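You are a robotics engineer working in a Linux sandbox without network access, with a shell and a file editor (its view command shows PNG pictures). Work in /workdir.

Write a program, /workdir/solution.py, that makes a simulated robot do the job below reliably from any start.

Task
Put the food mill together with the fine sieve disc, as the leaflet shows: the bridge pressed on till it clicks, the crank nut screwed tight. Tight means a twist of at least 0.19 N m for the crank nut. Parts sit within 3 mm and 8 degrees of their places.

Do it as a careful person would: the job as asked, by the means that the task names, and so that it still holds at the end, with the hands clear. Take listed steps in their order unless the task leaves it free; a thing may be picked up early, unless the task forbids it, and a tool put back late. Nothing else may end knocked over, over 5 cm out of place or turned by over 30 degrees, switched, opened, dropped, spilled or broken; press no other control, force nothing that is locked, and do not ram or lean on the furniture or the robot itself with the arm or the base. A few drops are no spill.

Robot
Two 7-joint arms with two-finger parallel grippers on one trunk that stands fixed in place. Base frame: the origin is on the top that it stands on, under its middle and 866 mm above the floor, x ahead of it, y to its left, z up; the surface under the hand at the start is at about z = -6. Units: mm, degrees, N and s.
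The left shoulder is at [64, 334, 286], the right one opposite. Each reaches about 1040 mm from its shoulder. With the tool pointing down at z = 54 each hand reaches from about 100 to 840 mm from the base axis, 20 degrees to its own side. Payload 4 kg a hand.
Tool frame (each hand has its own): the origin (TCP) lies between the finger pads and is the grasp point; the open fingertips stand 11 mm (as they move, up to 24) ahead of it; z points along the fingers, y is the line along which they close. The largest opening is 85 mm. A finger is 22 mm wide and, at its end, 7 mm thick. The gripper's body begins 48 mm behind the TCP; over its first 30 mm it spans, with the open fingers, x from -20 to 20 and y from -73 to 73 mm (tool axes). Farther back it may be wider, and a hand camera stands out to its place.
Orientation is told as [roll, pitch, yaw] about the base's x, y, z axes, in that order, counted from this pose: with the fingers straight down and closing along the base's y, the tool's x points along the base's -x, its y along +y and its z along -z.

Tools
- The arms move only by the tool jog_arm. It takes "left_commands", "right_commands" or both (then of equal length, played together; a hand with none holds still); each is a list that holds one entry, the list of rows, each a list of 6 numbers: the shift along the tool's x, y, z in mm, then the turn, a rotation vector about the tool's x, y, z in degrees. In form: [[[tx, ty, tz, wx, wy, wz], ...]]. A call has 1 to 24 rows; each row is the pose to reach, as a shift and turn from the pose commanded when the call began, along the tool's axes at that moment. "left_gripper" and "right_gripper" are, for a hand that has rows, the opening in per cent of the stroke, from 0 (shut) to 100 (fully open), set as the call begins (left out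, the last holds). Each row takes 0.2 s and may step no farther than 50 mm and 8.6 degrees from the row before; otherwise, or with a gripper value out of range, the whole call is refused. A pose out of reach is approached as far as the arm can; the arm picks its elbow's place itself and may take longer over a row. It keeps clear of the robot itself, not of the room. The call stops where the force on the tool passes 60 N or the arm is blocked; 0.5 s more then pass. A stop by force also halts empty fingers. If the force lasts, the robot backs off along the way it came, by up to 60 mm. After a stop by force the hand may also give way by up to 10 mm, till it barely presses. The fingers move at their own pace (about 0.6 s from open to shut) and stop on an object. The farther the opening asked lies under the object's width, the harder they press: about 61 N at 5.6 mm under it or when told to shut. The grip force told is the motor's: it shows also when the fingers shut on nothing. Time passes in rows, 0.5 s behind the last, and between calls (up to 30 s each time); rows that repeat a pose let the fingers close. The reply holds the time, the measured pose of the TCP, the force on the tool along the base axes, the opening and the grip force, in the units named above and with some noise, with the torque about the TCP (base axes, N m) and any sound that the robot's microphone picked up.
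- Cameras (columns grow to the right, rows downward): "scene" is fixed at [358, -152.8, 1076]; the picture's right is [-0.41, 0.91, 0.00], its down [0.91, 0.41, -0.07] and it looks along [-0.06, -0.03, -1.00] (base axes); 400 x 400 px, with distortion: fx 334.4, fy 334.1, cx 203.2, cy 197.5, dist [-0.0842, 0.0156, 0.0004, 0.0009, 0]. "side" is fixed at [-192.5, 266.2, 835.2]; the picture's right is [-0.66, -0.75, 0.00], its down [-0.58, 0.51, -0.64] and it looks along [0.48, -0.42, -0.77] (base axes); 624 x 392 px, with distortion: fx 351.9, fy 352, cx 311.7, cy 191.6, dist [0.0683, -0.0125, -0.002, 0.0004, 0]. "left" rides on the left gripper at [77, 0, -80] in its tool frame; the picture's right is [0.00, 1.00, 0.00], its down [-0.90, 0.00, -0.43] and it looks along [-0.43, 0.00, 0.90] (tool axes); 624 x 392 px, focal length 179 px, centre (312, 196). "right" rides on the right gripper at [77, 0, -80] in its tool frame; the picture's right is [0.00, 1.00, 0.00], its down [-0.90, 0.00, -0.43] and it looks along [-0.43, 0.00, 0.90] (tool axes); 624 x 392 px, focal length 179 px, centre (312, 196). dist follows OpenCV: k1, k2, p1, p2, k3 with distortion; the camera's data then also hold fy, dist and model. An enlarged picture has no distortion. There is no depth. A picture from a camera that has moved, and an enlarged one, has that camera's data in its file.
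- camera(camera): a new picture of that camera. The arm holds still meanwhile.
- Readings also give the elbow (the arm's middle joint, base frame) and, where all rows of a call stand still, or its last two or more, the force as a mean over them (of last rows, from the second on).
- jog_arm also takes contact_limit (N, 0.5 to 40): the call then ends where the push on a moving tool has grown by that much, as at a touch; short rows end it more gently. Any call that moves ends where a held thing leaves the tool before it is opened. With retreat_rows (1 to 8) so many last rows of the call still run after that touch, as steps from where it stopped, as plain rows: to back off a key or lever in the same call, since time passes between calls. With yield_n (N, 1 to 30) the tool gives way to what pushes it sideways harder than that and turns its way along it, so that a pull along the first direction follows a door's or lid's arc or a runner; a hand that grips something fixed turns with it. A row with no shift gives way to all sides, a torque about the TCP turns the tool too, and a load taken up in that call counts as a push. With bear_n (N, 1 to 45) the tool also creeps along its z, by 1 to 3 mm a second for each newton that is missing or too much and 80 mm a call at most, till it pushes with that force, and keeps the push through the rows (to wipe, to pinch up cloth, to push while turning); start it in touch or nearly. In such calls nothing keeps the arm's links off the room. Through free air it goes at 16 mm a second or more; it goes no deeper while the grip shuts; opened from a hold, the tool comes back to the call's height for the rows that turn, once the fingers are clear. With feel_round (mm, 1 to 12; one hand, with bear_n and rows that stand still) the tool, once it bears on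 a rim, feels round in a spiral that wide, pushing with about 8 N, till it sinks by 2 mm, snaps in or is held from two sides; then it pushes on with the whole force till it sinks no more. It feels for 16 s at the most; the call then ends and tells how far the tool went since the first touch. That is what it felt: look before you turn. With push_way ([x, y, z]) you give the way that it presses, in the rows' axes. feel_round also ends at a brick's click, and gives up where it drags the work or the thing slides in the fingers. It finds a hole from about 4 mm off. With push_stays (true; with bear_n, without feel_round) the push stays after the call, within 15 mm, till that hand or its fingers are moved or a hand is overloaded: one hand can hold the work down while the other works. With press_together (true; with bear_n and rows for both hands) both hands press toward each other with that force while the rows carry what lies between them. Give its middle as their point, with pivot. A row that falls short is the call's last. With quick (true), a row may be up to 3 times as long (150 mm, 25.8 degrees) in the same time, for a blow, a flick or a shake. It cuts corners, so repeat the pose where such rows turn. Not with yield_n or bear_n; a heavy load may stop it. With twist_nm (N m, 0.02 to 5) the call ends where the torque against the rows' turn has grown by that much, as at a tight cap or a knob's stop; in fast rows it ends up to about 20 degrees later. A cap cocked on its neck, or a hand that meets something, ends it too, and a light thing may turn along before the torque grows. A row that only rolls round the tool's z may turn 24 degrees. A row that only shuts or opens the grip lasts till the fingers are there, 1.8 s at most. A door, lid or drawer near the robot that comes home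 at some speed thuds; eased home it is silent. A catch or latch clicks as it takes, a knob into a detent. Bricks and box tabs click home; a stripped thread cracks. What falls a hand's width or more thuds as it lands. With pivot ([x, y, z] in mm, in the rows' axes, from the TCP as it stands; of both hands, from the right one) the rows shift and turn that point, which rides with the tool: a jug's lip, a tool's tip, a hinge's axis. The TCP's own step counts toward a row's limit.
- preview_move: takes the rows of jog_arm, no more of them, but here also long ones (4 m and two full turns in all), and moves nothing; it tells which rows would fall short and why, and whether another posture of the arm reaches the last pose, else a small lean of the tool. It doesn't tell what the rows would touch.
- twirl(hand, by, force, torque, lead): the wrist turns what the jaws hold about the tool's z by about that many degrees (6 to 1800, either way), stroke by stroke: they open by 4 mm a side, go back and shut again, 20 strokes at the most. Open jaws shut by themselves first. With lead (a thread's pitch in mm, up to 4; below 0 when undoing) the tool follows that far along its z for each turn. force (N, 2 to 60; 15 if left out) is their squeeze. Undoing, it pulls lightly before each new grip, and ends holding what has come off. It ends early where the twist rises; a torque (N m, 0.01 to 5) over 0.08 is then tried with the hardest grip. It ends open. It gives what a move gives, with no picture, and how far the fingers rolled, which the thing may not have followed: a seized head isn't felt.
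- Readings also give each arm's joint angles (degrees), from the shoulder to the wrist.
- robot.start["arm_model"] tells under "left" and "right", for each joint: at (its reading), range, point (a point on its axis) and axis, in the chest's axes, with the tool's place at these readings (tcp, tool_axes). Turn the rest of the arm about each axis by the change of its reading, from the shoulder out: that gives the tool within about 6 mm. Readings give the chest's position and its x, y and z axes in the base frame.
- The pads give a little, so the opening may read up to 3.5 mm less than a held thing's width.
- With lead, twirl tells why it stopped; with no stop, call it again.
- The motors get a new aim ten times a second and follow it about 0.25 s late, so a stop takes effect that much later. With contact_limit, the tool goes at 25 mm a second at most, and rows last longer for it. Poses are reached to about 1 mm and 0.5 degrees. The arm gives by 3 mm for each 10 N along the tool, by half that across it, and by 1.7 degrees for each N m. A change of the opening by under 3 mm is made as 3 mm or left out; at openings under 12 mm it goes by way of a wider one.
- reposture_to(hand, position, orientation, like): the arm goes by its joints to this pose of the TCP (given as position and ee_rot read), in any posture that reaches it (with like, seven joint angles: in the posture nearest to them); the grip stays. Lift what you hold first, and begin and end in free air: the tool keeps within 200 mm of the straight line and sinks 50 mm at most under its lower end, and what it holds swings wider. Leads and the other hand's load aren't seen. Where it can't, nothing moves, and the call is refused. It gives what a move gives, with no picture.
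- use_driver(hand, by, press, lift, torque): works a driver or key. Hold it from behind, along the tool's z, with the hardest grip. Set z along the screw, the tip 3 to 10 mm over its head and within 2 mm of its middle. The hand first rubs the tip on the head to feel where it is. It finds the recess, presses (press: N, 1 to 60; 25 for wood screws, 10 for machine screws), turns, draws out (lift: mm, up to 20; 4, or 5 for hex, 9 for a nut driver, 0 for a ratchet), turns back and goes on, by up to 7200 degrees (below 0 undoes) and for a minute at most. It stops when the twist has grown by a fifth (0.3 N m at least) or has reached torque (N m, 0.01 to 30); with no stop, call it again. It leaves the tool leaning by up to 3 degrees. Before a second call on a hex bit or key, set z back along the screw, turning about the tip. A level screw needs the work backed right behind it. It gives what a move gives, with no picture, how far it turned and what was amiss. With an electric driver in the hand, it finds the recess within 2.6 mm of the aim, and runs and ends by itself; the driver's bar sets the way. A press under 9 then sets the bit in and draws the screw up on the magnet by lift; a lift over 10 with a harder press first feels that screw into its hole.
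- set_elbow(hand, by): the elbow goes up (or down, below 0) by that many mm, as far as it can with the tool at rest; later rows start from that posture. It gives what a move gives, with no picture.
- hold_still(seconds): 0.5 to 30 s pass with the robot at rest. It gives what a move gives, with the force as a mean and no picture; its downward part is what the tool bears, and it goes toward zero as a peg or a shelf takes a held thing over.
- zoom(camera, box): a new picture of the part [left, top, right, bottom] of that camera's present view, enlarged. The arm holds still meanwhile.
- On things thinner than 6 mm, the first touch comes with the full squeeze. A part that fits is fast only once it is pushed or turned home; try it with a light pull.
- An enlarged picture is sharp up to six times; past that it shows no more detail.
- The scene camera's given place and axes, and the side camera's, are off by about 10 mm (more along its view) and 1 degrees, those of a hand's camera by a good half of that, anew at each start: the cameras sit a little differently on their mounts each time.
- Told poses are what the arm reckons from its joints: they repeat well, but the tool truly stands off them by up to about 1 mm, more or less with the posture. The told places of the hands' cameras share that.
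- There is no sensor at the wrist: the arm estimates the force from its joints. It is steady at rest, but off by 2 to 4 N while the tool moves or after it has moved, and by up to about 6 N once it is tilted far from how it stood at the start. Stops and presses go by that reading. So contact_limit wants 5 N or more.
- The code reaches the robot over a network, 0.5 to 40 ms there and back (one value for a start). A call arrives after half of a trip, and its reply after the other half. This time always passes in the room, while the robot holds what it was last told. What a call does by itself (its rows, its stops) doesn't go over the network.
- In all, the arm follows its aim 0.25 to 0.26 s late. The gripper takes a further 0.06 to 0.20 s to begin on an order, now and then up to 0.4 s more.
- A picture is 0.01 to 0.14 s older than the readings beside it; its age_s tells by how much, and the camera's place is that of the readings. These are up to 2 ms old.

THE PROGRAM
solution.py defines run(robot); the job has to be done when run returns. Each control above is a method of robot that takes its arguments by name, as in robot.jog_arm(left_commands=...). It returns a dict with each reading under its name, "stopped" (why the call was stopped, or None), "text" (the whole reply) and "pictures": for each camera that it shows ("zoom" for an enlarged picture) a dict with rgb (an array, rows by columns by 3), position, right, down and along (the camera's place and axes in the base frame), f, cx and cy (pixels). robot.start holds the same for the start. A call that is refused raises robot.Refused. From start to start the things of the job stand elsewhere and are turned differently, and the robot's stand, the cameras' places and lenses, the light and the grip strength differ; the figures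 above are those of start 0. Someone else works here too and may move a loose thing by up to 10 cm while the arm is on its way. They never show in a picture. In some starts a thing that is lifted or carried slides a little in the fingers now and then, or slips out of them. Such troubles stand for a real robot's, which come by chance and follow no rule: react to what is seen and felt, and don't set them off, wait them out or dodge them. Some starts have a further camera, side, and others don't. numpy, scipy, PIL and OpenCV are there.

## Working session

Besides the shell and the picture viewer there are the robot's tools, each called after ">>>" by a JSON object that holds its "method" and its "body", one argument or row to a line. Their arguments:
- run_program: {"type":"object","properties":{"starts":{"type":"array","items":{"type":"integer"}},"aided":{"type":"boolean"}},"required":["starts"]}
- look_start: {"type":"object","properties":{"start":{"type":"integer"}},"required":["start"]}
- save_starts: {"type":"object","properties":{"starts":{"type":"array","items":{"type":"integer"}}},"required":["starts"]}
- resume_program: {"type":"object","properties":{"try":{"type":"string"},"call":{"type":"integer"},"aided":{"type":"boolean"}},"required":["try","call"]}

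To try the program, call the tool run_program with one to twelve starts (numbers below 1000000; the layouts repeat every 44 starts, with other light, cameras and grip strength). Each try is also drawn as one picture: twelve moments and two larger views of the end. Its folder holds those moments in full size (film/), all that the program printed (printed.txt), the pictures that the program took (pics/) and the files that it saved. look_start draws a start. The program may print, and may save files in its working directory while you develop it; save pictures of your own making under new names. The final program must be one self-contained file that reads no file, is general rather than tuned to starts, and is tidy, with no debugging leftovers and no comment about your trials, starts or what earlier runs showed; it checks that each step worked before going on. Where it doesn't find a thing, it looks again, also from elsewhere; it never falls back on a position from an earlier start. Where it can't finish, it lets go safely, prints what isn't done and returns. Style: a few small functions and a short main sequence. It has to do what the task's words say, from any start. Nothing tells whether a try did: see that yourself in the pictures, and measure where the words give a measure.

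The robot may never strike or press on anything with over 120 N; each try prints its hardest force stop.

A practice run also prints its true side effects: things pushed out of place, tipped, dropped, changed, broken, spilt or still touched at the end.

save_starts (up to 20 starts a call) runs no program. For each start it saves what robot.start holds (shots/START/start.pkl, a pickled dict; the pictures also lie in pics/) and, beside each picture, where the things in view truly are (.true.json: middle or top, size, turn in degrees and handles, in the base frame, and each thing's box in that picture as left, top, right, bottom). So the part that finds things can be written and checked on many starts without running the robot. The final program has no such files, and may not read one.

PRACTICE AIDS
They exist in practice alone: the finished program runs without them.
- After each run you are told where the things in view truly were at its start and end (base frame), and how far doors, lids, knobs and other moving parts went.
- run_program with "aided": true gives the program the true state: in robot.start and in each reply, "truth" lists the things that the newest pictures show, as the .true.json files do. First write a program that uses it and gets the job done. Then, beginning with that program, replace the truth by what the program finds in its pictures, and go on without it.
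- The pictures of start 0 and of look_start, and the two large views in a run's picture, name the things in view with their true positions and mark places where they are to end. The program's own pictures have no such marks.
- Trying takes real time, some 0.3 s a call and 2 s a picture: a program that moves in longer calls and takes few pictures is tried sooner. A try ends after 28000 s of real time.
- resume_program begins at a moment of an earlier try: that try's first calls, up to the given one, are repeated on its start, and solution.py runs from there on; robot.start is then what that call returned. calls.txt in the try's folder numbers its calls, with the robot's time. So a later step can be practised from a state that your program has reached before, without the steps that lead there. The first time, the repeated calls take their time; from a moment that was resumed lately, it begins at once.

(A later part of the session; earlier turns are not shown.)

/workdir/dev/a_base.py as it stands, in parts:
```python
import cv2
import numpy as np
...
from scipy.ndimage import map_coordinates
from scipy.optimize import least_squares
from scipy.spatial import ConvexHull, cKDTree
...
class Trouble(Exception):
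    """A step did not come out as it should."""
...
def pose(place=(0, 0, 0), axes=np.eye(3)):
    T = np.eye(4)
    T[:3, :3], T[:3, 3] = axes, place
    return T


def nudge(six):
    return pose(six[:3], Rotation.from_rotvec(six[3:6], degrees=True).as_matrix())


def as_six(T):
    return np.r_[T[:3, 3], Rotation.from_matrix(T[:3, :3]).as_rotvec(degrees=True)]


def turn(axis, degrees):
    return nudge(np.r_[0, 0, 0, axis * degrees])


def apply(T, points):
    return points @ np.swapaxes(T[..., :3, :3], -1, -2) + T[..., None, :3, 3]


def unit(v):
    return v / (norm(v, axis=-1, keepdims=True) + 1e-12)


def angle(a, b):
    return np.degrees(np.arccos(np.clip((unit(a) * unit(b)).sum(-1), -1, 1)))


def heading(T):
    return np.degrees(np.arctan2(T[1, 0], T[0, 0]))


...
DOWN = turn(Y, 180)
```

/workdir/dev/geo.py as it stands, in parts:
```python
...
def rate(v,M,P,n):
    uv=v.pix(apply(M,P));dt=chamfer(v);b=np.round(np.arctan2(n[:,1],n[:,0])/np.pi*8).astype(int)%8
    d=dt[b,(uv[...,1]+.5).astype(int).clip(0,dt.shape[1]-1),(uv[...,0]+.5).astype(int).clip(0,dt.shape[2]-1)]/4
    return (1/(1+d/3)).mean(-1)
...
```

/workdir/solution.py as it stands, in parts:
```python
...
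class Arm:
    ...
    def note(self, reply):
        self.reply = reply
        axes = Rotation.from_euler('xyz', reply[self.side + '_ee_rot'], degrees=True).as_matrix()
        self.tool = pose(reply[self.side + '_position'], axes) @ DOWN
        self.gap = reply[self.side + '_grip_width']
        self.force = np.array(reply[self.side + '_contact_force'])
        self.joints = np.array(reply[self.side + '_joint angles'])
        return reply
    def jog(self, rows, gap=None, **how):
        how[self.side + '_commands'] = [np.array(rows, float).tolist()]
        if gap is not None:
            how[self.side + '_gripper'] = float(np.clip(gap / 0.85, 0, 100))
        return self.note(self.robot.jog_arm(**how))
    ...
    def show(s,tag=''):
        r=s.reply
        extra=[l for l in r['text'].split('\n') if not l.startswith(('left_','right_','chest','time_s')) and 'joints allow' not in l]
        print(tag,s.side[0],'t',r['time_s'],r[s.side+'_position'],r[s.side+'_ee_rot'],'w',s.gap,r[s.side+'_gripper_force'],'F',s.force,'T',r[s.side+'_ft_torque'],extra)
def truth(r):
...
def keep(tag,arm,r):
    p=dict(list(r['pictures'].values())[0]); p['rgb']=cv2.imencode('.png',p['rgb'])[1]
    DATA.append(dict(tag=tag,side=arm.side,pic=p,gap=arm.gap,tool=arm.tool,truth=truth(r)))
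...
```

View /workdir/tmp/a.png

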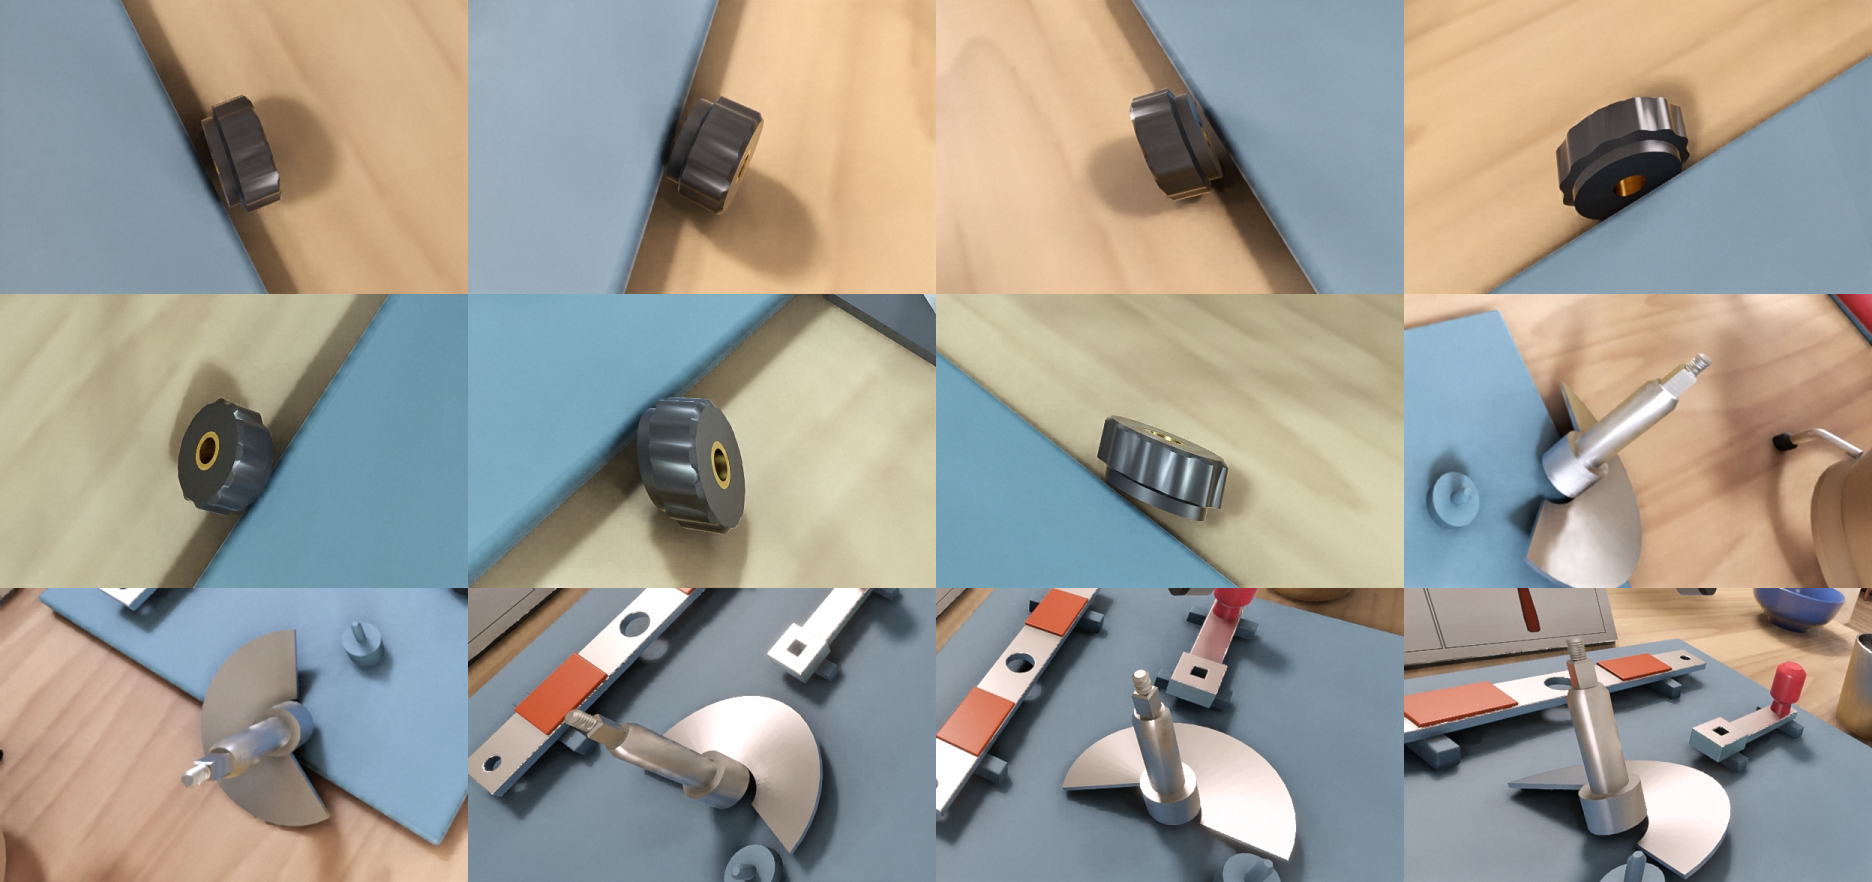

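```bash
cd /workdir
cat > dev/b_shapes.py <<'E'


# ---------------------------------------------------------------- shapes

class Shape:
    """Convex solids, lines drawn on them and plain screens; holds samples of the edges that a camera can see."""

    def __init__(self, solids, lines=(), screens=(), scale=1.0, spacing=1.0):
        hulls = [ConvexHull(points * scale) for points in (*solids, *screens)]
        self.faces = [np.unique(hull.equations.round(5), axis=0) for hull in hulls]
        self.corners = np.vstack([hull.points for hull in hulls])
        edges = [(a * scale, b * scale, facing, facing) for line, facing in lines for a, b in zip(line, line[1:])]
        for hull in hulls[:len(solids)]:
            normals = hull.equations[:, :3]
            edges += [(hull.points[corner[k - 1]], hull.points[corner[k - 2]], normals[i], normals[j])
                      for i, corner in enumerate(hull.simplices) for k, j in enumerate(hull.neighbors[i])
                      if j > i and normals[i] @ normals[j] < 0.9999]
        edges = np.array(edges, float)
        length = norm(edges[:, 1] - edges[:, 0], axis=1)
        run = np.arange(spacing / 2, length.sum(), spacing)
        i = np.searchsorted(length.cumsum(), run)
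        self.ways, self.normals = unit(edges[i, 1] - edges[i, 0]), edges[i, 2:]
        self.points = edges[i, 1] - self.ways * (length.cumsum()[i] - run)[:, None]
        bend = (self.normals[:, 0] * self.normals[:, 1]).sum(1)
        self.sharp = (bend < 0.85) | (bend > 0.9999)

    def hides(self, points, eye):
        hidden = np.zeros(len(points), bool)
        for faces in self.faces:
            here, there = (p @ faces[:, :3].T + faces[:, 3] + 0.1 for p in (points, eye))
            share = here / (here - there + 1e-12)
            hidden |= np.where(here > there, share, 0).max(1).clip(0) < np.where(here < there, share, 1).min(1).clip(max=1)
        return hidden

    def visible(self, eye):
        front = ((eye - self.points)[:, None] * self.normals).sum(-1) > 0
        shown = np.flatnonzero(front.any(1) & (self.sharp | ~front.all(1)))
        return shown[~self.hides(self.points[shown], eye)]

    def distance(self, points):
        return np.min([(points @ faces[:, :3].T + faces[:, 3]).max(-1) for faces in self.faces], axis=0)


def ring(radius, z, x=0, span=(0, 360), count=48):
    a = np.radians(np.linspace(*span, count + 1))
    return np.c_[x + radius * np.cos(a), radius * np.sin(a), z + 0 * a]


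def lathe(*profile, **how):
    return np.vstack([ring(radius, z, **how) for radius, z in profile])


def shell(*profile):
    return [lathe(*profile, span=(a, a + 15), count=1) for a in range(0, 360, 15)]


def box(xs, ys, zs):
    xs, ys = (v if isinstance(v, tuple) else (-v, v) for v in (xs, ys))
    return np.array([(x, y, z) for x in xs for y in ys for z in zs], float)


def mill_shapes(scale):
    """The parts as the leaflet draws them, each with z along the mill's axis."""
    blade = [ring(r, -9.2 + 27.2 * np.linspace(0, 1, 43) ** 1.5, span=(0, 210), count=42) for r in (12, 49)]
    vanes = [np.vstack([rim[[k, k + 3]] - drop * Z for rim in blade for drop in (0.3, 2.3)]) for k in range(0, 42, 3)]
    handle = apply(pose(-10 * Z) @ turn(X, 90), lathe((7.9, 98), (10.3, 150), (9, 170.5)))
    parts = {
        'pan': ([box((78 * s, 103.7 * s), 11.9, (-3.9, 0)) for s in (1, -1)] + [handle]
                + [lathe((3, 0), (3, 9), (1.5, 12), x=x) for x in (94, -94)],
                [(ring(83, 0, span=(a + 9, a + 171)), Z) for a in (0, 180)]
                + [(ring(r, z, count=96), Z) for r, z in ((79.9, 0), (54, -60), (46.8, -72))],
                shell((80.6, 0), (83, 0), (54.6, -60), (57, -60)) + shell((54.6, -60), (57, -60), (54.6, -75), (57, -75))),
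        'disc': ([lathe((53.2, 0.3), (53.2, 3), count=96), lathe((11, 3), (11, 16)),
                  lathe((2.9, 16), (2.9, 29.3), (1.5, 32))],),
        'paddle': ([lathe((12, 0), (12, 18)), lathe((7.5, 18), (7.5, 62), (5.8, 66)), box(3.5, 3.5, (66, 76.5)),
                    lathe((3, 76.5), (3, 85), (2, 86))],
                   [(np.vstack([blade[0][0], blade[1], blade[0][-1]]), facing) for facing in (Z, -Z)], vanes),
        'bridge': ([box(104, 12.9, (0.7, 6.05))] + [box((30 * s, 70.1 * s), 13.1, (5.6, 7.8)) for s in (1, -1)],
                   [(ring(r, z, x), facing) for r, x in ((8.2, 0), (3.7, 94), (3.7, -94))
                    for z, facing in ((6.05, Z), (0, -Z))]),
        'crank': ([box(11.95, 11.95, (0, 11.1)), box((11, 76), 8.8, (3.3, 7.7)), lathe((7, 7.7), (7, 17), x=64),
                   lathe((7, 15.5), (11, 19.7), (11, 40.3), (6.6, 44.8), x=64)],
                  [(box(3.85, 3.85, [z])[[0, 1, 3, 2, 0]], facing) for z, facing in ((11.1, Z), (0, -Z))]),
        'nut': ([lathe((13.7, 3.7), (13.7, 12.7), (12.6, 14)), lathe((11.5, 0), (11.5, 3.7))],
                [(ring(4.95, 14), Z), (ring(3.3, 14), Z), (ring(3.3, 0), -Z)])}
    return {name: Shape(*part, scale=scale, spacing=0.6 if name == 'nut' else 1.0) for name, part in parts.items()}


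def fingertip(gap):
    """How far the fingertips stand ahead of the TCP at an opening."""
    return np.sqrt(57.8 ** 2 - (gap / 2 - 5.7) ** 2) - 33.6


@lru_cache(64)
def hand_shape(gap):
    """The gripper in the tool's frame; its lines are the edges of the finger pads."""
    tip, y = fingertip(gap), gap / 2
    heel = tip - 37.5
    lines = [np.array(line) for line in (
        [(11, y + 1.46, tip - 7), (11, y + 1.46, heel), (11, y + 6.57, heel), (11, y + 6.57, tip - 7)],
        [(11, y + 1.46, tip - 0.55), (11, y + 6.57, tip - 0.55)], [(-11, y, tip - 8), (-11, y, heel)])]
    finger = [box(11, (y, y + 7), (heel, tip)), box(7, (y, y + 14), (heel - 12, tip - 12)),
              np.vstack([box(19, (y + 1, y + 14), [heel]), box(19, (5, 20), [-80])]),
              np.vstack([box(14, (y + 8, y + 32), [heel - 9]), box(14, (45, 68), [-75])])]
    body = [box(20, 38, (-80, -48)), box((-52, 38), 38, (-145, -78)), box((38, 95), 14, (-125, -84)),
            box((-46, 80), 46, (-310, -135))]
    both = np.array([[1, 1, 1], [1, -1, 1]])
    return Shape([], [(line * s, X) for line in lines for s in both], [f * s for f in finger for s in both] + body)
E
sed -i 's/^import cv2$/from functools import lru_cache\n\nimport cv2/; s/from scipy.optimize import least_squares/from scipy.optimize import differential_evolution/' dev/a_base.py
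python3 - <<'E'
s=open('/workdir/dev/a_base.py').read()
s=s.replace('''    return pose(six[:3], Rotation.from_rotvec(six[3:6], degrees=True).as_matrix())
''','''    """The pose for a shift and a rotation vector, or a stack of them."""
    T = np.tile(np.eye(4), six.shape[:-1] + (1, 1))
    T[..., :3, :3], T[..., :3, 3] = Rotation.from_rotvec(six[..., 3:6], degrees=True).as_matrix(), six[..., :3]
    return T
''')
open('/workdir/dev/a_base.py','w').write(s)
E
cat > dev/c_vision.py <<'E'


# ---------------------------------------------------------------- seeing

def find_edges(rgb):
    """Edge points to a fraction of a pixel, and the direction across each."""
    picture = cv2.GaussianBlur(rgb.astype(np.float32), (0, 0), 1.1)
    light = cv2.GaussianBlur(picture.mean(2), (0, 0), 8)[..., None] + 25
    gx, gy = (cv2.Sobel(picture, -1, k, 1 - k) / light for k in (1, 0))
    xx, yy, xy = (gx * gx).sum(2), (gy * gy).sum(2), 2 * (gx * gy).sum(2)
    across, strength = np.arctan2(xy, xx - yy) / 2, 1000 * np.sqrt((xx + yy + np.hypot(xy, xx - yy)) / 2)
    dx, dy, faint = np.cos(across), np.sin(across), max(80, 2.5 * np.median(strength))
    v, u = np.nonzero(cv2.Canny(np.int16(strength * dx), np.int16(strength * dy), faint, 1.8 * faint, L2gradient=True))
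    dx, dy = dx[v, u], dy[v, u]
    before, on, after = (map_coordinates(strength, [v + k * dy, u + k * dx], order=1) for k in (-1, 0, 1))
    peak = np.clip((before - after) / (2 * (before - 2 * on + after) - 1e-6), -0.7, 0.7)
    return np.c_[u + peak * dx, v + peak * dy], across[v, u]


class View:
    """A hand camera's picture, with its edges and the hand's pose."""

    def __init__(self, arm, picture):
        self.arm, self.gap, self.rgb = arm, arm.gap, picture['rgb']
        self.focal, self.middle = picture['f'], np.array([picture['cx'], picture['cy']]) - 0.5
        self.tool = told_camera(picture) @ inv(arm.told_mount)
        self.last = np.array(self.rgb.shape[1::-1]) - 1
        self.edges, self.across = find_edges(self.rgb)
        u, v = np.round(self.edges).astype(int).clip(0, self.last).T
        blank = np.ones((8, *self.rgb.shape[:2]), np.uint8)
        blank[:, v, u] = np.cos(2 * self.across - np.arange(8)[:, None] * np.pi / 4) < 0.8
        self.apart = np.array([cv2.distanceTransform(b, cv2.DIST_L2, 3).clip(0, 60) for b in blank], np.float16)
        self.apart[:, [0, -1]] = self.apart[:, :, [0, -1]] = 20

    @property
    def camera(self):
        return self.tool @ self.arm.mount

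    def pixels(self, M, points):
        seen = apply(M, points)
        return seen[..., :2] / np.maximum(seen[..., 2:], 1) * self.focal + self.middle

    def outline(self, shape, T, others=()):
        """The shape's edge samples that show in this picture, their pixels and the direction across each."""
        M = inv(self.camera) @ T
        shown = shape.visible(inv(M)[:3, 3])
        for other, place in (*others, (hand_shape(self.gap), self.tool)):
            shown = shown[~other.hides(apply(inv(place) @ T, shape.points[shown]), (inv(place) @ self.camera)[:3, 3])]
        points = shape.points[shown]
        spots = self.pixels(M, points)
        du, dv = (self.pixels(M, points + 0.1 * shape.ways[shown]) - spots).T
        inside = ((spots > 2) & (spots < self.last - 2)).all(1)
        return points[inside], spots[inside], np.arctan2(du, -dv)[inside]

    def nearness(self, poses, points, across, soft=3.0):
        """For each pose, how close the samples come to edges that run their way (0 to 1)."""
        u, v = np.moveaxis((self.pixels(inv(self.camera) @ poses, points) + 0.5).astype(int), -1, 0)
        apart = self.apart[np.round(across * 8 / np.pi).astype(int) % 8, v.clip(0, self.last[1]), u.clip(0, self.last[0])]
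        return (1 / (1 + apart.astype(np.float32) / soft)).sum(-1) / max(len(points), 1)

    def misses(self, spots, across, within):
        """How far across each sample its edge lies, in pixels; infinite where there is none within reach."""
        def key(where, way):
            return np.c_[where, 1.6 * within * np.cos(2 * way), 1.6 * within * np.sin(2 * way)]
        far, i = cKDTree(key(self.edges, self.across)).query(key(spots, across), distance_upper_bound=within)
        du, dv = (self.edges[i % len(self.edges)] - spots).T
        return np.where(np.isfinite(far), du * np.cos(across) + dv * np.sin(across), np.inf)


def told_camera(picture):
    axes = np.array([picture['right'], picture['down'], picture['along']]).T
    return pose(picture['position'], Rotation.from_matrix(axes).as_matrix())


def thin(outline, count):
    points, _, across = outline
    keep = np.linspace(0, len(points), min(count, len(points)), endpoint=False).astype(int)
    return points[keep], across[keep]


def best_nudge(rate, spread):
    """The nudge within the spread that rates highest."""
    found = differential_evolution(lambda six: -rate(nudge(six.T)), [(-s, s) for s in spread], 'randtobest1bin',
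                                   maxiter=90, popsize=30, tol=0.003, recombination=0.95, seed=0, polish=False,
                                   vectorized=True, updating='deferred')
    return nudge(found.x)


def snap(sights, place, leeway, reaches=(6, 4, 3, 3, 2, 2)):
    """Least squares on the edges. sights: (view, shape, others); place(x, view): the pose; leeway: how free x is."""
    x = np.zeros(len(leeway))
    for within in reaches:
        normal, pull = np.diag(1 / np.square(leeway)), -x / np.square(leeway)
        for view, shape, others in sights:
            points, spots, across = view.outline(shape, place(x, view), others)
            miss = view.misses(spots, across, within)
            weight = min(1, 150 / max(len(miss), 1)) / (1 + (3 * miss / within) ** 2) ** 2
            moved = np.array([inv(view.camera) @ place(x + dx, view) for dx in 1e-3 * np.eye(len(x))])
            slope = ((view.pixels(moved, points) - spots) * np.c_[np.cos(across), np.sin(across)]).sum(-1) / 1e-3
            normal, pull = normal + (slope * weight) @ slope.T, pull + slope @ (weight * miss.clip(-99, 99))
        x = x + np.linalg.solve(normal, pull)
    return x


def match(views, shape, T, others=()):
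    """The share of the shape's outline that lies on edges in the pictures."""
    hits = [abs(view.misses(*view.outline(shape, T, others)[1:], 2.5)) < 1.5 for view in views]
    return np.mean([hit.sum() / max(len(hit), 40) for hit in hits])


def fit(views, shape, T, spread, others=()):
    """The pose near T at which the shape fits the pictures best, and its match."""
    middle = pose(shape.points.mean(0))
    samples = [(view, *thin(view.outline(shape, T, others), 110)) for view in views]
    T = T @ middle @ best_nudge(lambda N: sum(view.nearness(T @ middle @ N @ inv(middle), *sample)
                                              for view, *sample in samples), spread) @ inv(middle)
    T = T @ nudge(snap([(view, shape, others) for view in views], lambda x, _: T @ nudge(x), np.array(spread) / 3))
    return T, match(views, shape, T, others)
E
cat > dev/d_arm.py <<'E'


# ---------------------------------------------------------------- the arms

JOINT_LIMITS = np.array([175, 126, 175, 145, 175, 117, 175])
UPPER_ARM, FOREARM, WRIST_TO_TCP = 420.8, 314.4, 309.5
CLEAR_HEIGHT = 190


def zyz(R):
    return np.degrees([np.arctan2(R[..., 1, 2], R[..., 0, 2]), np.arccos(np.clip(R[..., 2, 2], -1, 1)),
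                       np.arctan2(R[..., 2, 1], -R[..., 2, 0])])


def raised(T, height):
    return pose(max(0, height - T[2, 3]) * Z) @ T


class Arm:
    def __init__(self, robot, side):
        self.robot, self.side, self.outward = robot, side, 1 if side == 'left' else -1
        self.shoulder = np.array([60, 330 * self.outward, 286.0])
        self.signs = np.array([-1, 1, 1, 1, 1, 1, 1] if side == 'left' else [1, 1, -1, 1, -1, 1, -1])
        self.note(robot.start)
        self.lens = robot.start['pictures'][side]
        self.mount = self.told_mount = inv(self.tool) @ told_camera(self.lens)

    def note(self, reply):
        self.reply = reply
        position, angles, self.gap, self.force, self.torque, self.joints = (
            np.array(reply[f'{self.side}_{name}'])[()]
            for name in ('position', 'ee_rot', 'grip_width', 'contact_force', 'ft_torque', 'joint angles'))
        self.tool = pose(position, Rotation.from_euler('xyz', angles, degrees=True).as_matrix()) @ DOWN
        return reply['stopped']

    def jog(self, rows, gap=None, **how):
        how[self.side + '_commands'] = [np.array(rows, float).tolist()]
        if gap is not None:
            how[self.side + '_gripper'] = float(np.clip(gap / 0.85, 0, 100))
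        return self.note(self.robot.jog_arm(**how))

    def grip(self, gap):
        self.jog(np.zeros((3, 6)), gap)

    def move(self, T, step=30, **how):
        """Goes straight to a pose; tells why it stopped, if it did."""
        six = as_six(inv(self.tool) @ T)
        count = min(23, int(max(norm(six[:3]) / step, norm(six[3:]) / 8)) + 1)
        return self.jog([six * min(k / count, 1) for k in range(1, count + 2)], **how)

    def posture(self, tools):
        """For each tool pose, joint angles with the elbow up, and how awkward they are (infinite: out of reach)."""
        wrist = (tools[:, :3, 3] - WRIST_TO_TCP * tools[:, :3, 2] - self.shoulder)[:, None]
        reach, aside = norm(wrist, axis=-1, keepdims=True), unit(np.cross(Z, wrist))
        along = np.clip((UPPER_ARM ** 2 - FOREARM ** 2 + reach ** 2) / (2 * reach), 0, UPPER_ARM - 1)
        swivel = np.radians(np.arange(-45, 46, 5))[:, None]
        elbow = along * unit(wrist) + np.sqrt(UPPER_ARM ** 2 - along ** 2) * (
            np.cos(swivel) * np.cross(unit(wrist), aside) + np.sin(swivel) * aside)
        hinge = unit(np.cross(elbow, wrist))
        upper, fore = (np.stack([np.cross(hinge, z), hinge, z], -1) for z in (unit(elbow), unit(wrist - elbow)))
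        hand = np.swapaxes(fore, -1, -2) @ (tools @ turn(Z, 180))[:, None, :3, :3]
        joints = np.stack([*zyz(upper), angle(elbow, wrist - elbow), *zyz(hand)], -1) * self.signs
        spare = JOINT_LIMITS - abs(joints)
        cost = (swivel[:, 0] / 0.6) ** 2 + 6 * ((1 - spare / [40, 20, 40, 8, 40, 20, 40]).clip(0) ** 2).sum(-1)
        cost += 6 * (1 - joints[..., 5] / 20).clip(0) ** 2
        cost[(spare < [10, 5, 10, 3, 10, 4, 12]).any(-1) | (joints[..., 3] < 25) | (reach[..., 0] < 200)] = np.inf
        return joints[np.arange(len(tools)), cost.argmin(1)], cost.min(1)

    def travel(self, T):
        """Rises clear of the things, crosses over and comes down to a pose."""
        if self.tool[2, 3] < CLEAR_HEIGHT - 5:
            self.move(raised(self.tool, CLEAR_HEIGHT))
        above = raised(T, CLEAR_HEIGHT)
        angles = Rotation.from_matrix((above @ DOWN)[:3, :3]).as_euler('xyz', degrees=True)
        self.note(self.robot.reposture_to(hand=self.side, position=above[:3, 3].tolist(), orientation=angles.tolist(),
                                          like=self.posture(above[None])[0][0].tolist()))
        if self.move(T) or norm(as_six(inv(self.tool) @ T)) > 5:
            raise Trouble(f'the {self.side} hand did not get to its place')

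    def park(self):
        self.travel(pose((300, 540 * self.outward, 330)) @ turn(Z, 150 * self.outward) @ DOWN)

    def zoom(self, box):
        return View(self, self.robot.zoom(camera=self.side, box=[int(round(k)) for k in box])['pictures']['zoom'])

    def photo(self, points, margin=10):
        """An enlarged picture that takes in the points, with a margin in mm."""
        seen, size = apply(inv(self.tool @ self.mount), points), np.array(self.lens['rgb'].shape[1::-1])
        low, high = ((seen[:, :2] + m) / seen[:, 2:].clip(1) * self.lens['f'] + size / 2 for m in (-margin, margin))
        low, high = low.min(0).clip(0, size), high.max(0).clip(0, size)
        half = size / 2 * max(*(high - low) / size, 1 / 6)
        middle = np.clip((low + high) / 2, half, size - half)
        return self.zoom([*middle - half, *middle + half])

    def face(self, eye, point):
        """Brings the camera to eye, with the point in view clear of the fingers."""
        tools = np.array([pose(eye) @ turn(Z, way) @ turn(Y, lean) @ turn(Z, yaw) @ DOWN @ pose(-self.mount[:3, 3])
                          for lean in (0, 15, 30) for way in range(0, 360, 45 if lean else 360)
                          for yaw in range(0, 360, 15)])
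        x, y, z = apply(inv(tools @ self.mount), point[None])[:, 0].T
        joints, cost = self.posture(tools)
        cost += abs(joints - self.joints).max(1) / 90 + angle(tools[:, :3, 2], -Z) / 15 + 2 * abs(x / z)
        cost[(abs(x) > 0.6 * z) | (y < -0.55 * z) | (y > -0.15 * z)] = np.inf
        if np.isinf(cost.min()):
            raise Trouble('no posture gives that view')
        self.travel(tools[cost.argmin()])
E
cat > dev/dbg.py <<'E'

# ---- debugging aids (dev only)
import pickle, time
np.set_printoptions(precision=2, suppress=True, linewidth=200)
DATA=[]; LAST={}
def show(A,tag=''):
    r=A.reply
    extra=[l for l in r['text'].split('\n') if not l.startswith(('left_','right_','chest','time_s')) and 'joints allow' not in l]
    print('  ',tag,A.side[0],r['time_s'],A.tool[:3,3],r[A.side+'_ee_rot'],'w',A.gap,r[A.side+'_gripper_force'],'F',A.force,'T',A.torque,*extra)
def truth(r): return {t['name']:t for t in r.get('truth',[])}
def overlay(view,items,name):
    im=view.rgb[...,::-1].copy()
    for shape,T,others in items:
        _,s,a=view.outline(shape,T,others); m=abs(view.misses(s,a,2.5))<1.5
        for q,o in zip(np.round(s).astype(int),m): cv2.circle(im,(int(q[0]),int(q[1])),0,(0,255,0) if o else (255,0,255),-1)
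    im=im[::-1,::-1].copy()
    if name:
        LAST['n']=LAST.get('n',0)+1; cv2.imwrite('ov%03d_%s.png'%(LAST['n'],name),im)
    return im
E
cat > tmp/exp1.py <<'E'
FULL={'pan':('food mill pan',(0,-47,-44)),'disc':('fine sieve disc',(0,0,16)),'paddle':('mill paddle',(0,12.3,37)),'bridge':('mill bridge',(0,0,4)),'crank':('mill crank',(32,0,22.4)),'nut':('crank nut',(0,0,7))}
SEAT={'disc':pose(-72*Z),'paddle':pose(-56*Z),'bridge':pose(),'crank':pose(10*Z)@turn(Z,90),'nut':pose(21*Z)}
def sized(T,s): return pose(T[:3,3]*s,T[:3,:3])
def stereo(A,shape,T,dist=270,ways=((90,22),(270,22)),margin=14):
    c=apply(T,shape.points).mean(0);vs=[]
    for az,ob in ways:
        A.face(c+dist*(turn(Z,az)@turn(Y,ob))[:3,2],c); vs.append(A.photo(apply(T,shape.corners),margin))
    return vs
def aim(A,T,tol=0.25,n=8):
    for i in range(n):
        e=as_six(inv(A.tool)@T); d=(T[:3,3]-A.tool[:3,3])
        if norm(d[:2])<tol and abs(d[2])<1 and abs(e[5])<0.3: break
        A.move(T,step=5)
    print('   aim',i,(T[:3,3]-A.tool[:3,3]),as_six(inv(A.tool)@T)[3:])
def run(robot):
    L,R=Arm(robot,'left'),Arm(robot,'right');TR=truth(robot.start)
    s=0.96;S=mill_shapes(s)
    at={n:pose(TR[f]['centre'])@turn(Z,TR[f]['yaw'])@pose(-s*np.array(c)) for n,(f,c) in FULL.items()}
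    L.park();R.park()
    for A in (R,L):
        fv=[]
        for w in (10,50,85):
            A.grip(w); fv.append(A.photo(apply(A.tool,hand_shape(A.gap).points),14))
        sm=[(v,*thin(v.outline(hand_shape(v.gap),v.tool),110)) for v in fv]
        A.mount=inv(best_nudge(lambda N:sum(v.nearness(v.tool@N,*x) for v,*x in sm),[16]*3+[2]*3))@A.mount
        pv=stereo(A,S['pan'],at['pan'],240,((90,25),(180,25),(270,25)))
        T,m=fit(pv,S['pan'],at['pan'],[8,8,8,.5,.5,3])
        x=snap([(v,hand_shape(v.gap),()) for v in fv]+[(v,S['pan'],()) for v in pv],lambda x,v:v.tool@nudge(x[:6])@(np.eye(4) if v in fv else inv(v.tool)@T@nudge(x[6:12])@np.diag([1+x[12]/100]*3+[1])),[2,2,2,1,1,1,3,3,3,.1,.1,2,3],(8,6,6,4,4,3,3,2,2))
        A.mount=inv(nudge(x[:6]))@A.mount;at['pan']=T@nudge(x[6:12]);s*=1+x[12]/100;S=mill_shapes(s)
        print(A.side,m,x,s*208,at['pan'][:3,3],heading(at['pan']),match(pv,S['pan'],at['pan']))
        if A is R: A.park()
    done=['pan']
    for n,A,w,tipz,entry in (('disc',L,22,5,20),('paddle',R,15,32,16),('bridge',R,26,-5,30),('crank',R,24,0.5,20),('nut',R,27.4,2.5,9)):
        vs=stereo(A,S[n],at[n]);T,m=fit(vs,S[n],at[n],[6,6,6,4,4,4]);print(n,m,T[:3,3],T[:3,2]*57.3,heading(T))
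        w*=s
        G=np.array([turn(Z,y)@pose((tipz*s+fingertip(w))*Z)@DOWN for y in (range(0,360,15) if n in('disc','paddle','nut') else (0,180))])
        goal=at['pan']@sized(SEAT[n],s)
        c1=A.posture(T@G)[1]
        if n in ('disc','nut'):
            g=G[c1.argmin()];goals=np.array([goal@turn(Z,y) for y in range(0,360,15)]);q,c=A.posture(goals@g);goal=goals[(c+abs(abs(q[:,6])-(0 if n=='nut' else 100))/100).argmin()]
        else: g=G[(c1+A.posture(goal@G)[1]).argmin()]
        seat=inv(at['pan'])@goal
        A.grip(w+16);A.travel(pose(60*Z)@T@g);A.move(T@g,step=5,contact_limit=10);show(A,'at')
        A.grip(w+3);A.grip(0);show(A,'shut')
        A.move(pose(30*Z)@A.tool,step=5);show(A,'lift')
        def inhand(H):
            v=A.photo(apply(A.tool@H,S[n].corners),6);P,m=fit([v],S[n],v.tool@H,[3,3,3,4,4,4]);overlay(v,[(S[n],P,())],n)
            H=inv(v.tool)@P;print('   inhand',round(m,2),as_six(g@H));return H
        H=inhand(inv(g))
        A.travel(pose((entry+12)*Z)@goal@inv(H));show(A,'over')
        H=inhand(H)
        v=A.photo(apply(at['pan'],S['pan'].corners[S['pan'].corners[:,1]>-85]),6);oth=[(S[k],at[k]) for k in done[1:]]+[(S[n],v.tool@H)]
        P,m=fit([v],S['pan'],at['pan'],[5,5,.3,.05,.05,3],oth);overlay(v,[(S['pan'],P,oth)],'pan');print('   pan',round(m,2),as_six(inv(at['pan'])@P))
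        if n=='crank': goal=at['paddle']@pose(66*s*Z)@turn(Z,90)
        if n=='paddle': goal=pose((at['disc']@pose(16*s*Z))[:3,3],goal[:3,:3])
        if n=='nut': goal=pose((at['paddle']@pose(77*s*Z))[:3,3],goal[:3,:3])
        aim(A,pose((entry*s+3)*Z)@goal@inv(H))
        for dz in ((14,-3) if n=='bridge' else (12.5,-3) if n=='crank' else (-3,)):
            A.move(pose(dz*Z)@goal@inv(H),step=1.5,contact_limit=6);show(A,'down');print('   off',as_six(inv(goal)@A.tool@H))
            if dz>0: aim(A,pose(dz*Z)@goal@inv(H))
        H2=inhand(H);print('   off',as_six(inv(goal)@A.tool@H2))
        if n=='bridge':
            for f in (12,25,40):
                A.jog(np.zeros((8,6)),bear_n=f);show(A,'press');print('   off',as_six(inv(goal)@A.tool@H))
        if n=='nut': break
        A.grip(w+10);show(A,'open');A.move(pose(60*Z)@A.tool,step=10)
        done.append(n);at[n]=goal
        vs=stereo(A,S[n],goal,230)
        for k in done[::-1]:
            oth=[(S[j],at[j]) for j in done if j!=k]
            P,m=fit(vs,S[k],at[k],[3,3,3,2,2,5] if k!='pan' else [3,3,1,.1,.1,2],oth);print('  after',k,round(m,2),as_six(inv(at[k])@P));at[k]=P
        for v in vs: overlay(v,[(S[k],at[k],[(S[j],at[j]) for j in done if j!=k]) for k in done],'after')
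        if A is L: A.park()
E
cat dev/a_base.py dev/b_shapes.py dev/c_vision.py dev/d_arm.py dev/dbg.py tmp/exp1.py > solution.py; python3 -c "
import solution as s,time
t=time.time();S=s.mill_shapes(.96);print(time.time()-t,{k:len(v.points) for k,v in S.items()},s.fingertip(85),s.fingertip(0));s.hand_shape(20.)"
```

```text
0.03204774856567383 {'pan': 6689, 'disc': 2419, 'paddle': 4418, 'bridge': 1632, 'crank': 2853, 'nut': 1855} 10.971291208579537 23.918257970839136
```

>>> {"method": "run_program", "body": {
  "starts": [23],
  "aided": true
}}

```text
start 23: the program crashed; ended at 16 s after 10 calls; force stops 0; side effects: none; picture: runs/008_start23/film.png
truly, at the start (base frame, mm): food mill pan middle [382.0, 147.0, 44.0], turned -99.0 degrees; fine sieve disc middle [318.0, 422.0, 19.0], turned -10.0 degrees; mill paddle middle [307.0, -54.0, 52.0], turned -78.0 degrees; mill crank middle [327.0, -183.0, 33.0], turned -98.0 degrees; mill bridge middle [420.0, -134.0, 18.0], turned -98.0 degrees; crank nut middle [205.0, -149.0, 10.0], turned 24.0 degrees; nutcracker lever middle [735.0, 253.0, 195.0], turned to -0.0 degrees (shut 0.0, open 62.0); food mill right board middle [340.0, -123.0, 12.0], turned -98.0 degrees; hazelnut cup middle [264.0, -321.0, 30.0], turned -128.0 degrees; food mill leaflet middle [627.0, -24.0, 125.0], turned -98.0 degrees
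truly, at the end (base frame, mm): food mill pan middle [382.0, 147.0, 44.0], turned -99.0 degrees; fine sieve disc middle [318.0, 422.0, 19.0], turned -10.0 degrees; mill paddle middle [307.0, -54.0, 52.0], turned -78.0 degrees; mill crank middle [327.0, -183.0, 33.0], turned -98.0 degrees; mill bridge middle [420.0, -134.0, 18.0], turned -98.0 degrees; crank nut middle [205.0, -149.0, 10.0], turned 24.0 degrees; oat cup middle [242.0, -480.0, 30.0], turned -128.0 degrees; juice glass middle [382.0, 615.0, 33.0], turned 82.0 degrees; muesli bowl middle [442.0, -473.0, 22.0], turned 82.0 degrees; food mill left board middle [402.0, 421.0, -2.0], turned -99.0 degrees; coarse sieve disc middle [468.0, 467.0, 19.0], turned -99.0 degrees; hazelnut cup middle [264.0, -321.0, 30.0], turned -128.0 degrees; oat flaker crank middle [671.0, -535.0, 89.0], turned to 0.0 degrees (shut 0.0, open 360.0); raclette pan middle [326.0, 826.0, 3.0], turned -8.0 degrees
truly, parts that move: nutcracker lever turns from 0 (shut) to 62 (open) degrees: -0 at the start, -0 to -0 on the way, -0 at the end; oat flaker crank turns from 0 (shut) to 360 (open) degrees: 0 at the start, 0 to 0 on the way, 0 at the end
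levolution.py", line 1339, in _calculate_population_energies
    self._mapwrapper(self.func, parameters_pop[0:S])
    ~~~~~~~~~~~~~~~~^^^^^^^^^^^^^^^^^^^^^^^^^^^^^^^^
    raise TypeError("The map-like callable must be of the"
                    " form f(func, iterable)") from e
TypeError: The map-like callable must be of the form f(func, iterable)

The above exception was the direct cause of the following exception:

Traceback (most recent call last):
  File "solution.py", line 438, in run
    A.mount=inv(best_nudge(lambda N:sum(v.nearness(v.tool@N,*x) for v,*x in sm),[16]*3+[2]*3))@A.mount
                ~~~~~~~~~~^^^^^^^^^^^^^^^^^^^^^^^^^^^^^^^^^^^^^^^^^^^^^^^^^^^^^^^^^^^^^^^^^^^
  File "solution.py", line 253, in best_nudge
    found = differential_evolution(lambda six: -rate(nudge(six.T)), [(-s, s) for s in spread], 'randtobest1bin',
RuntimeError: The map-like callable must be of the form f(func, iterable), returning a sequence of numbers the same length as 'iterable'
```

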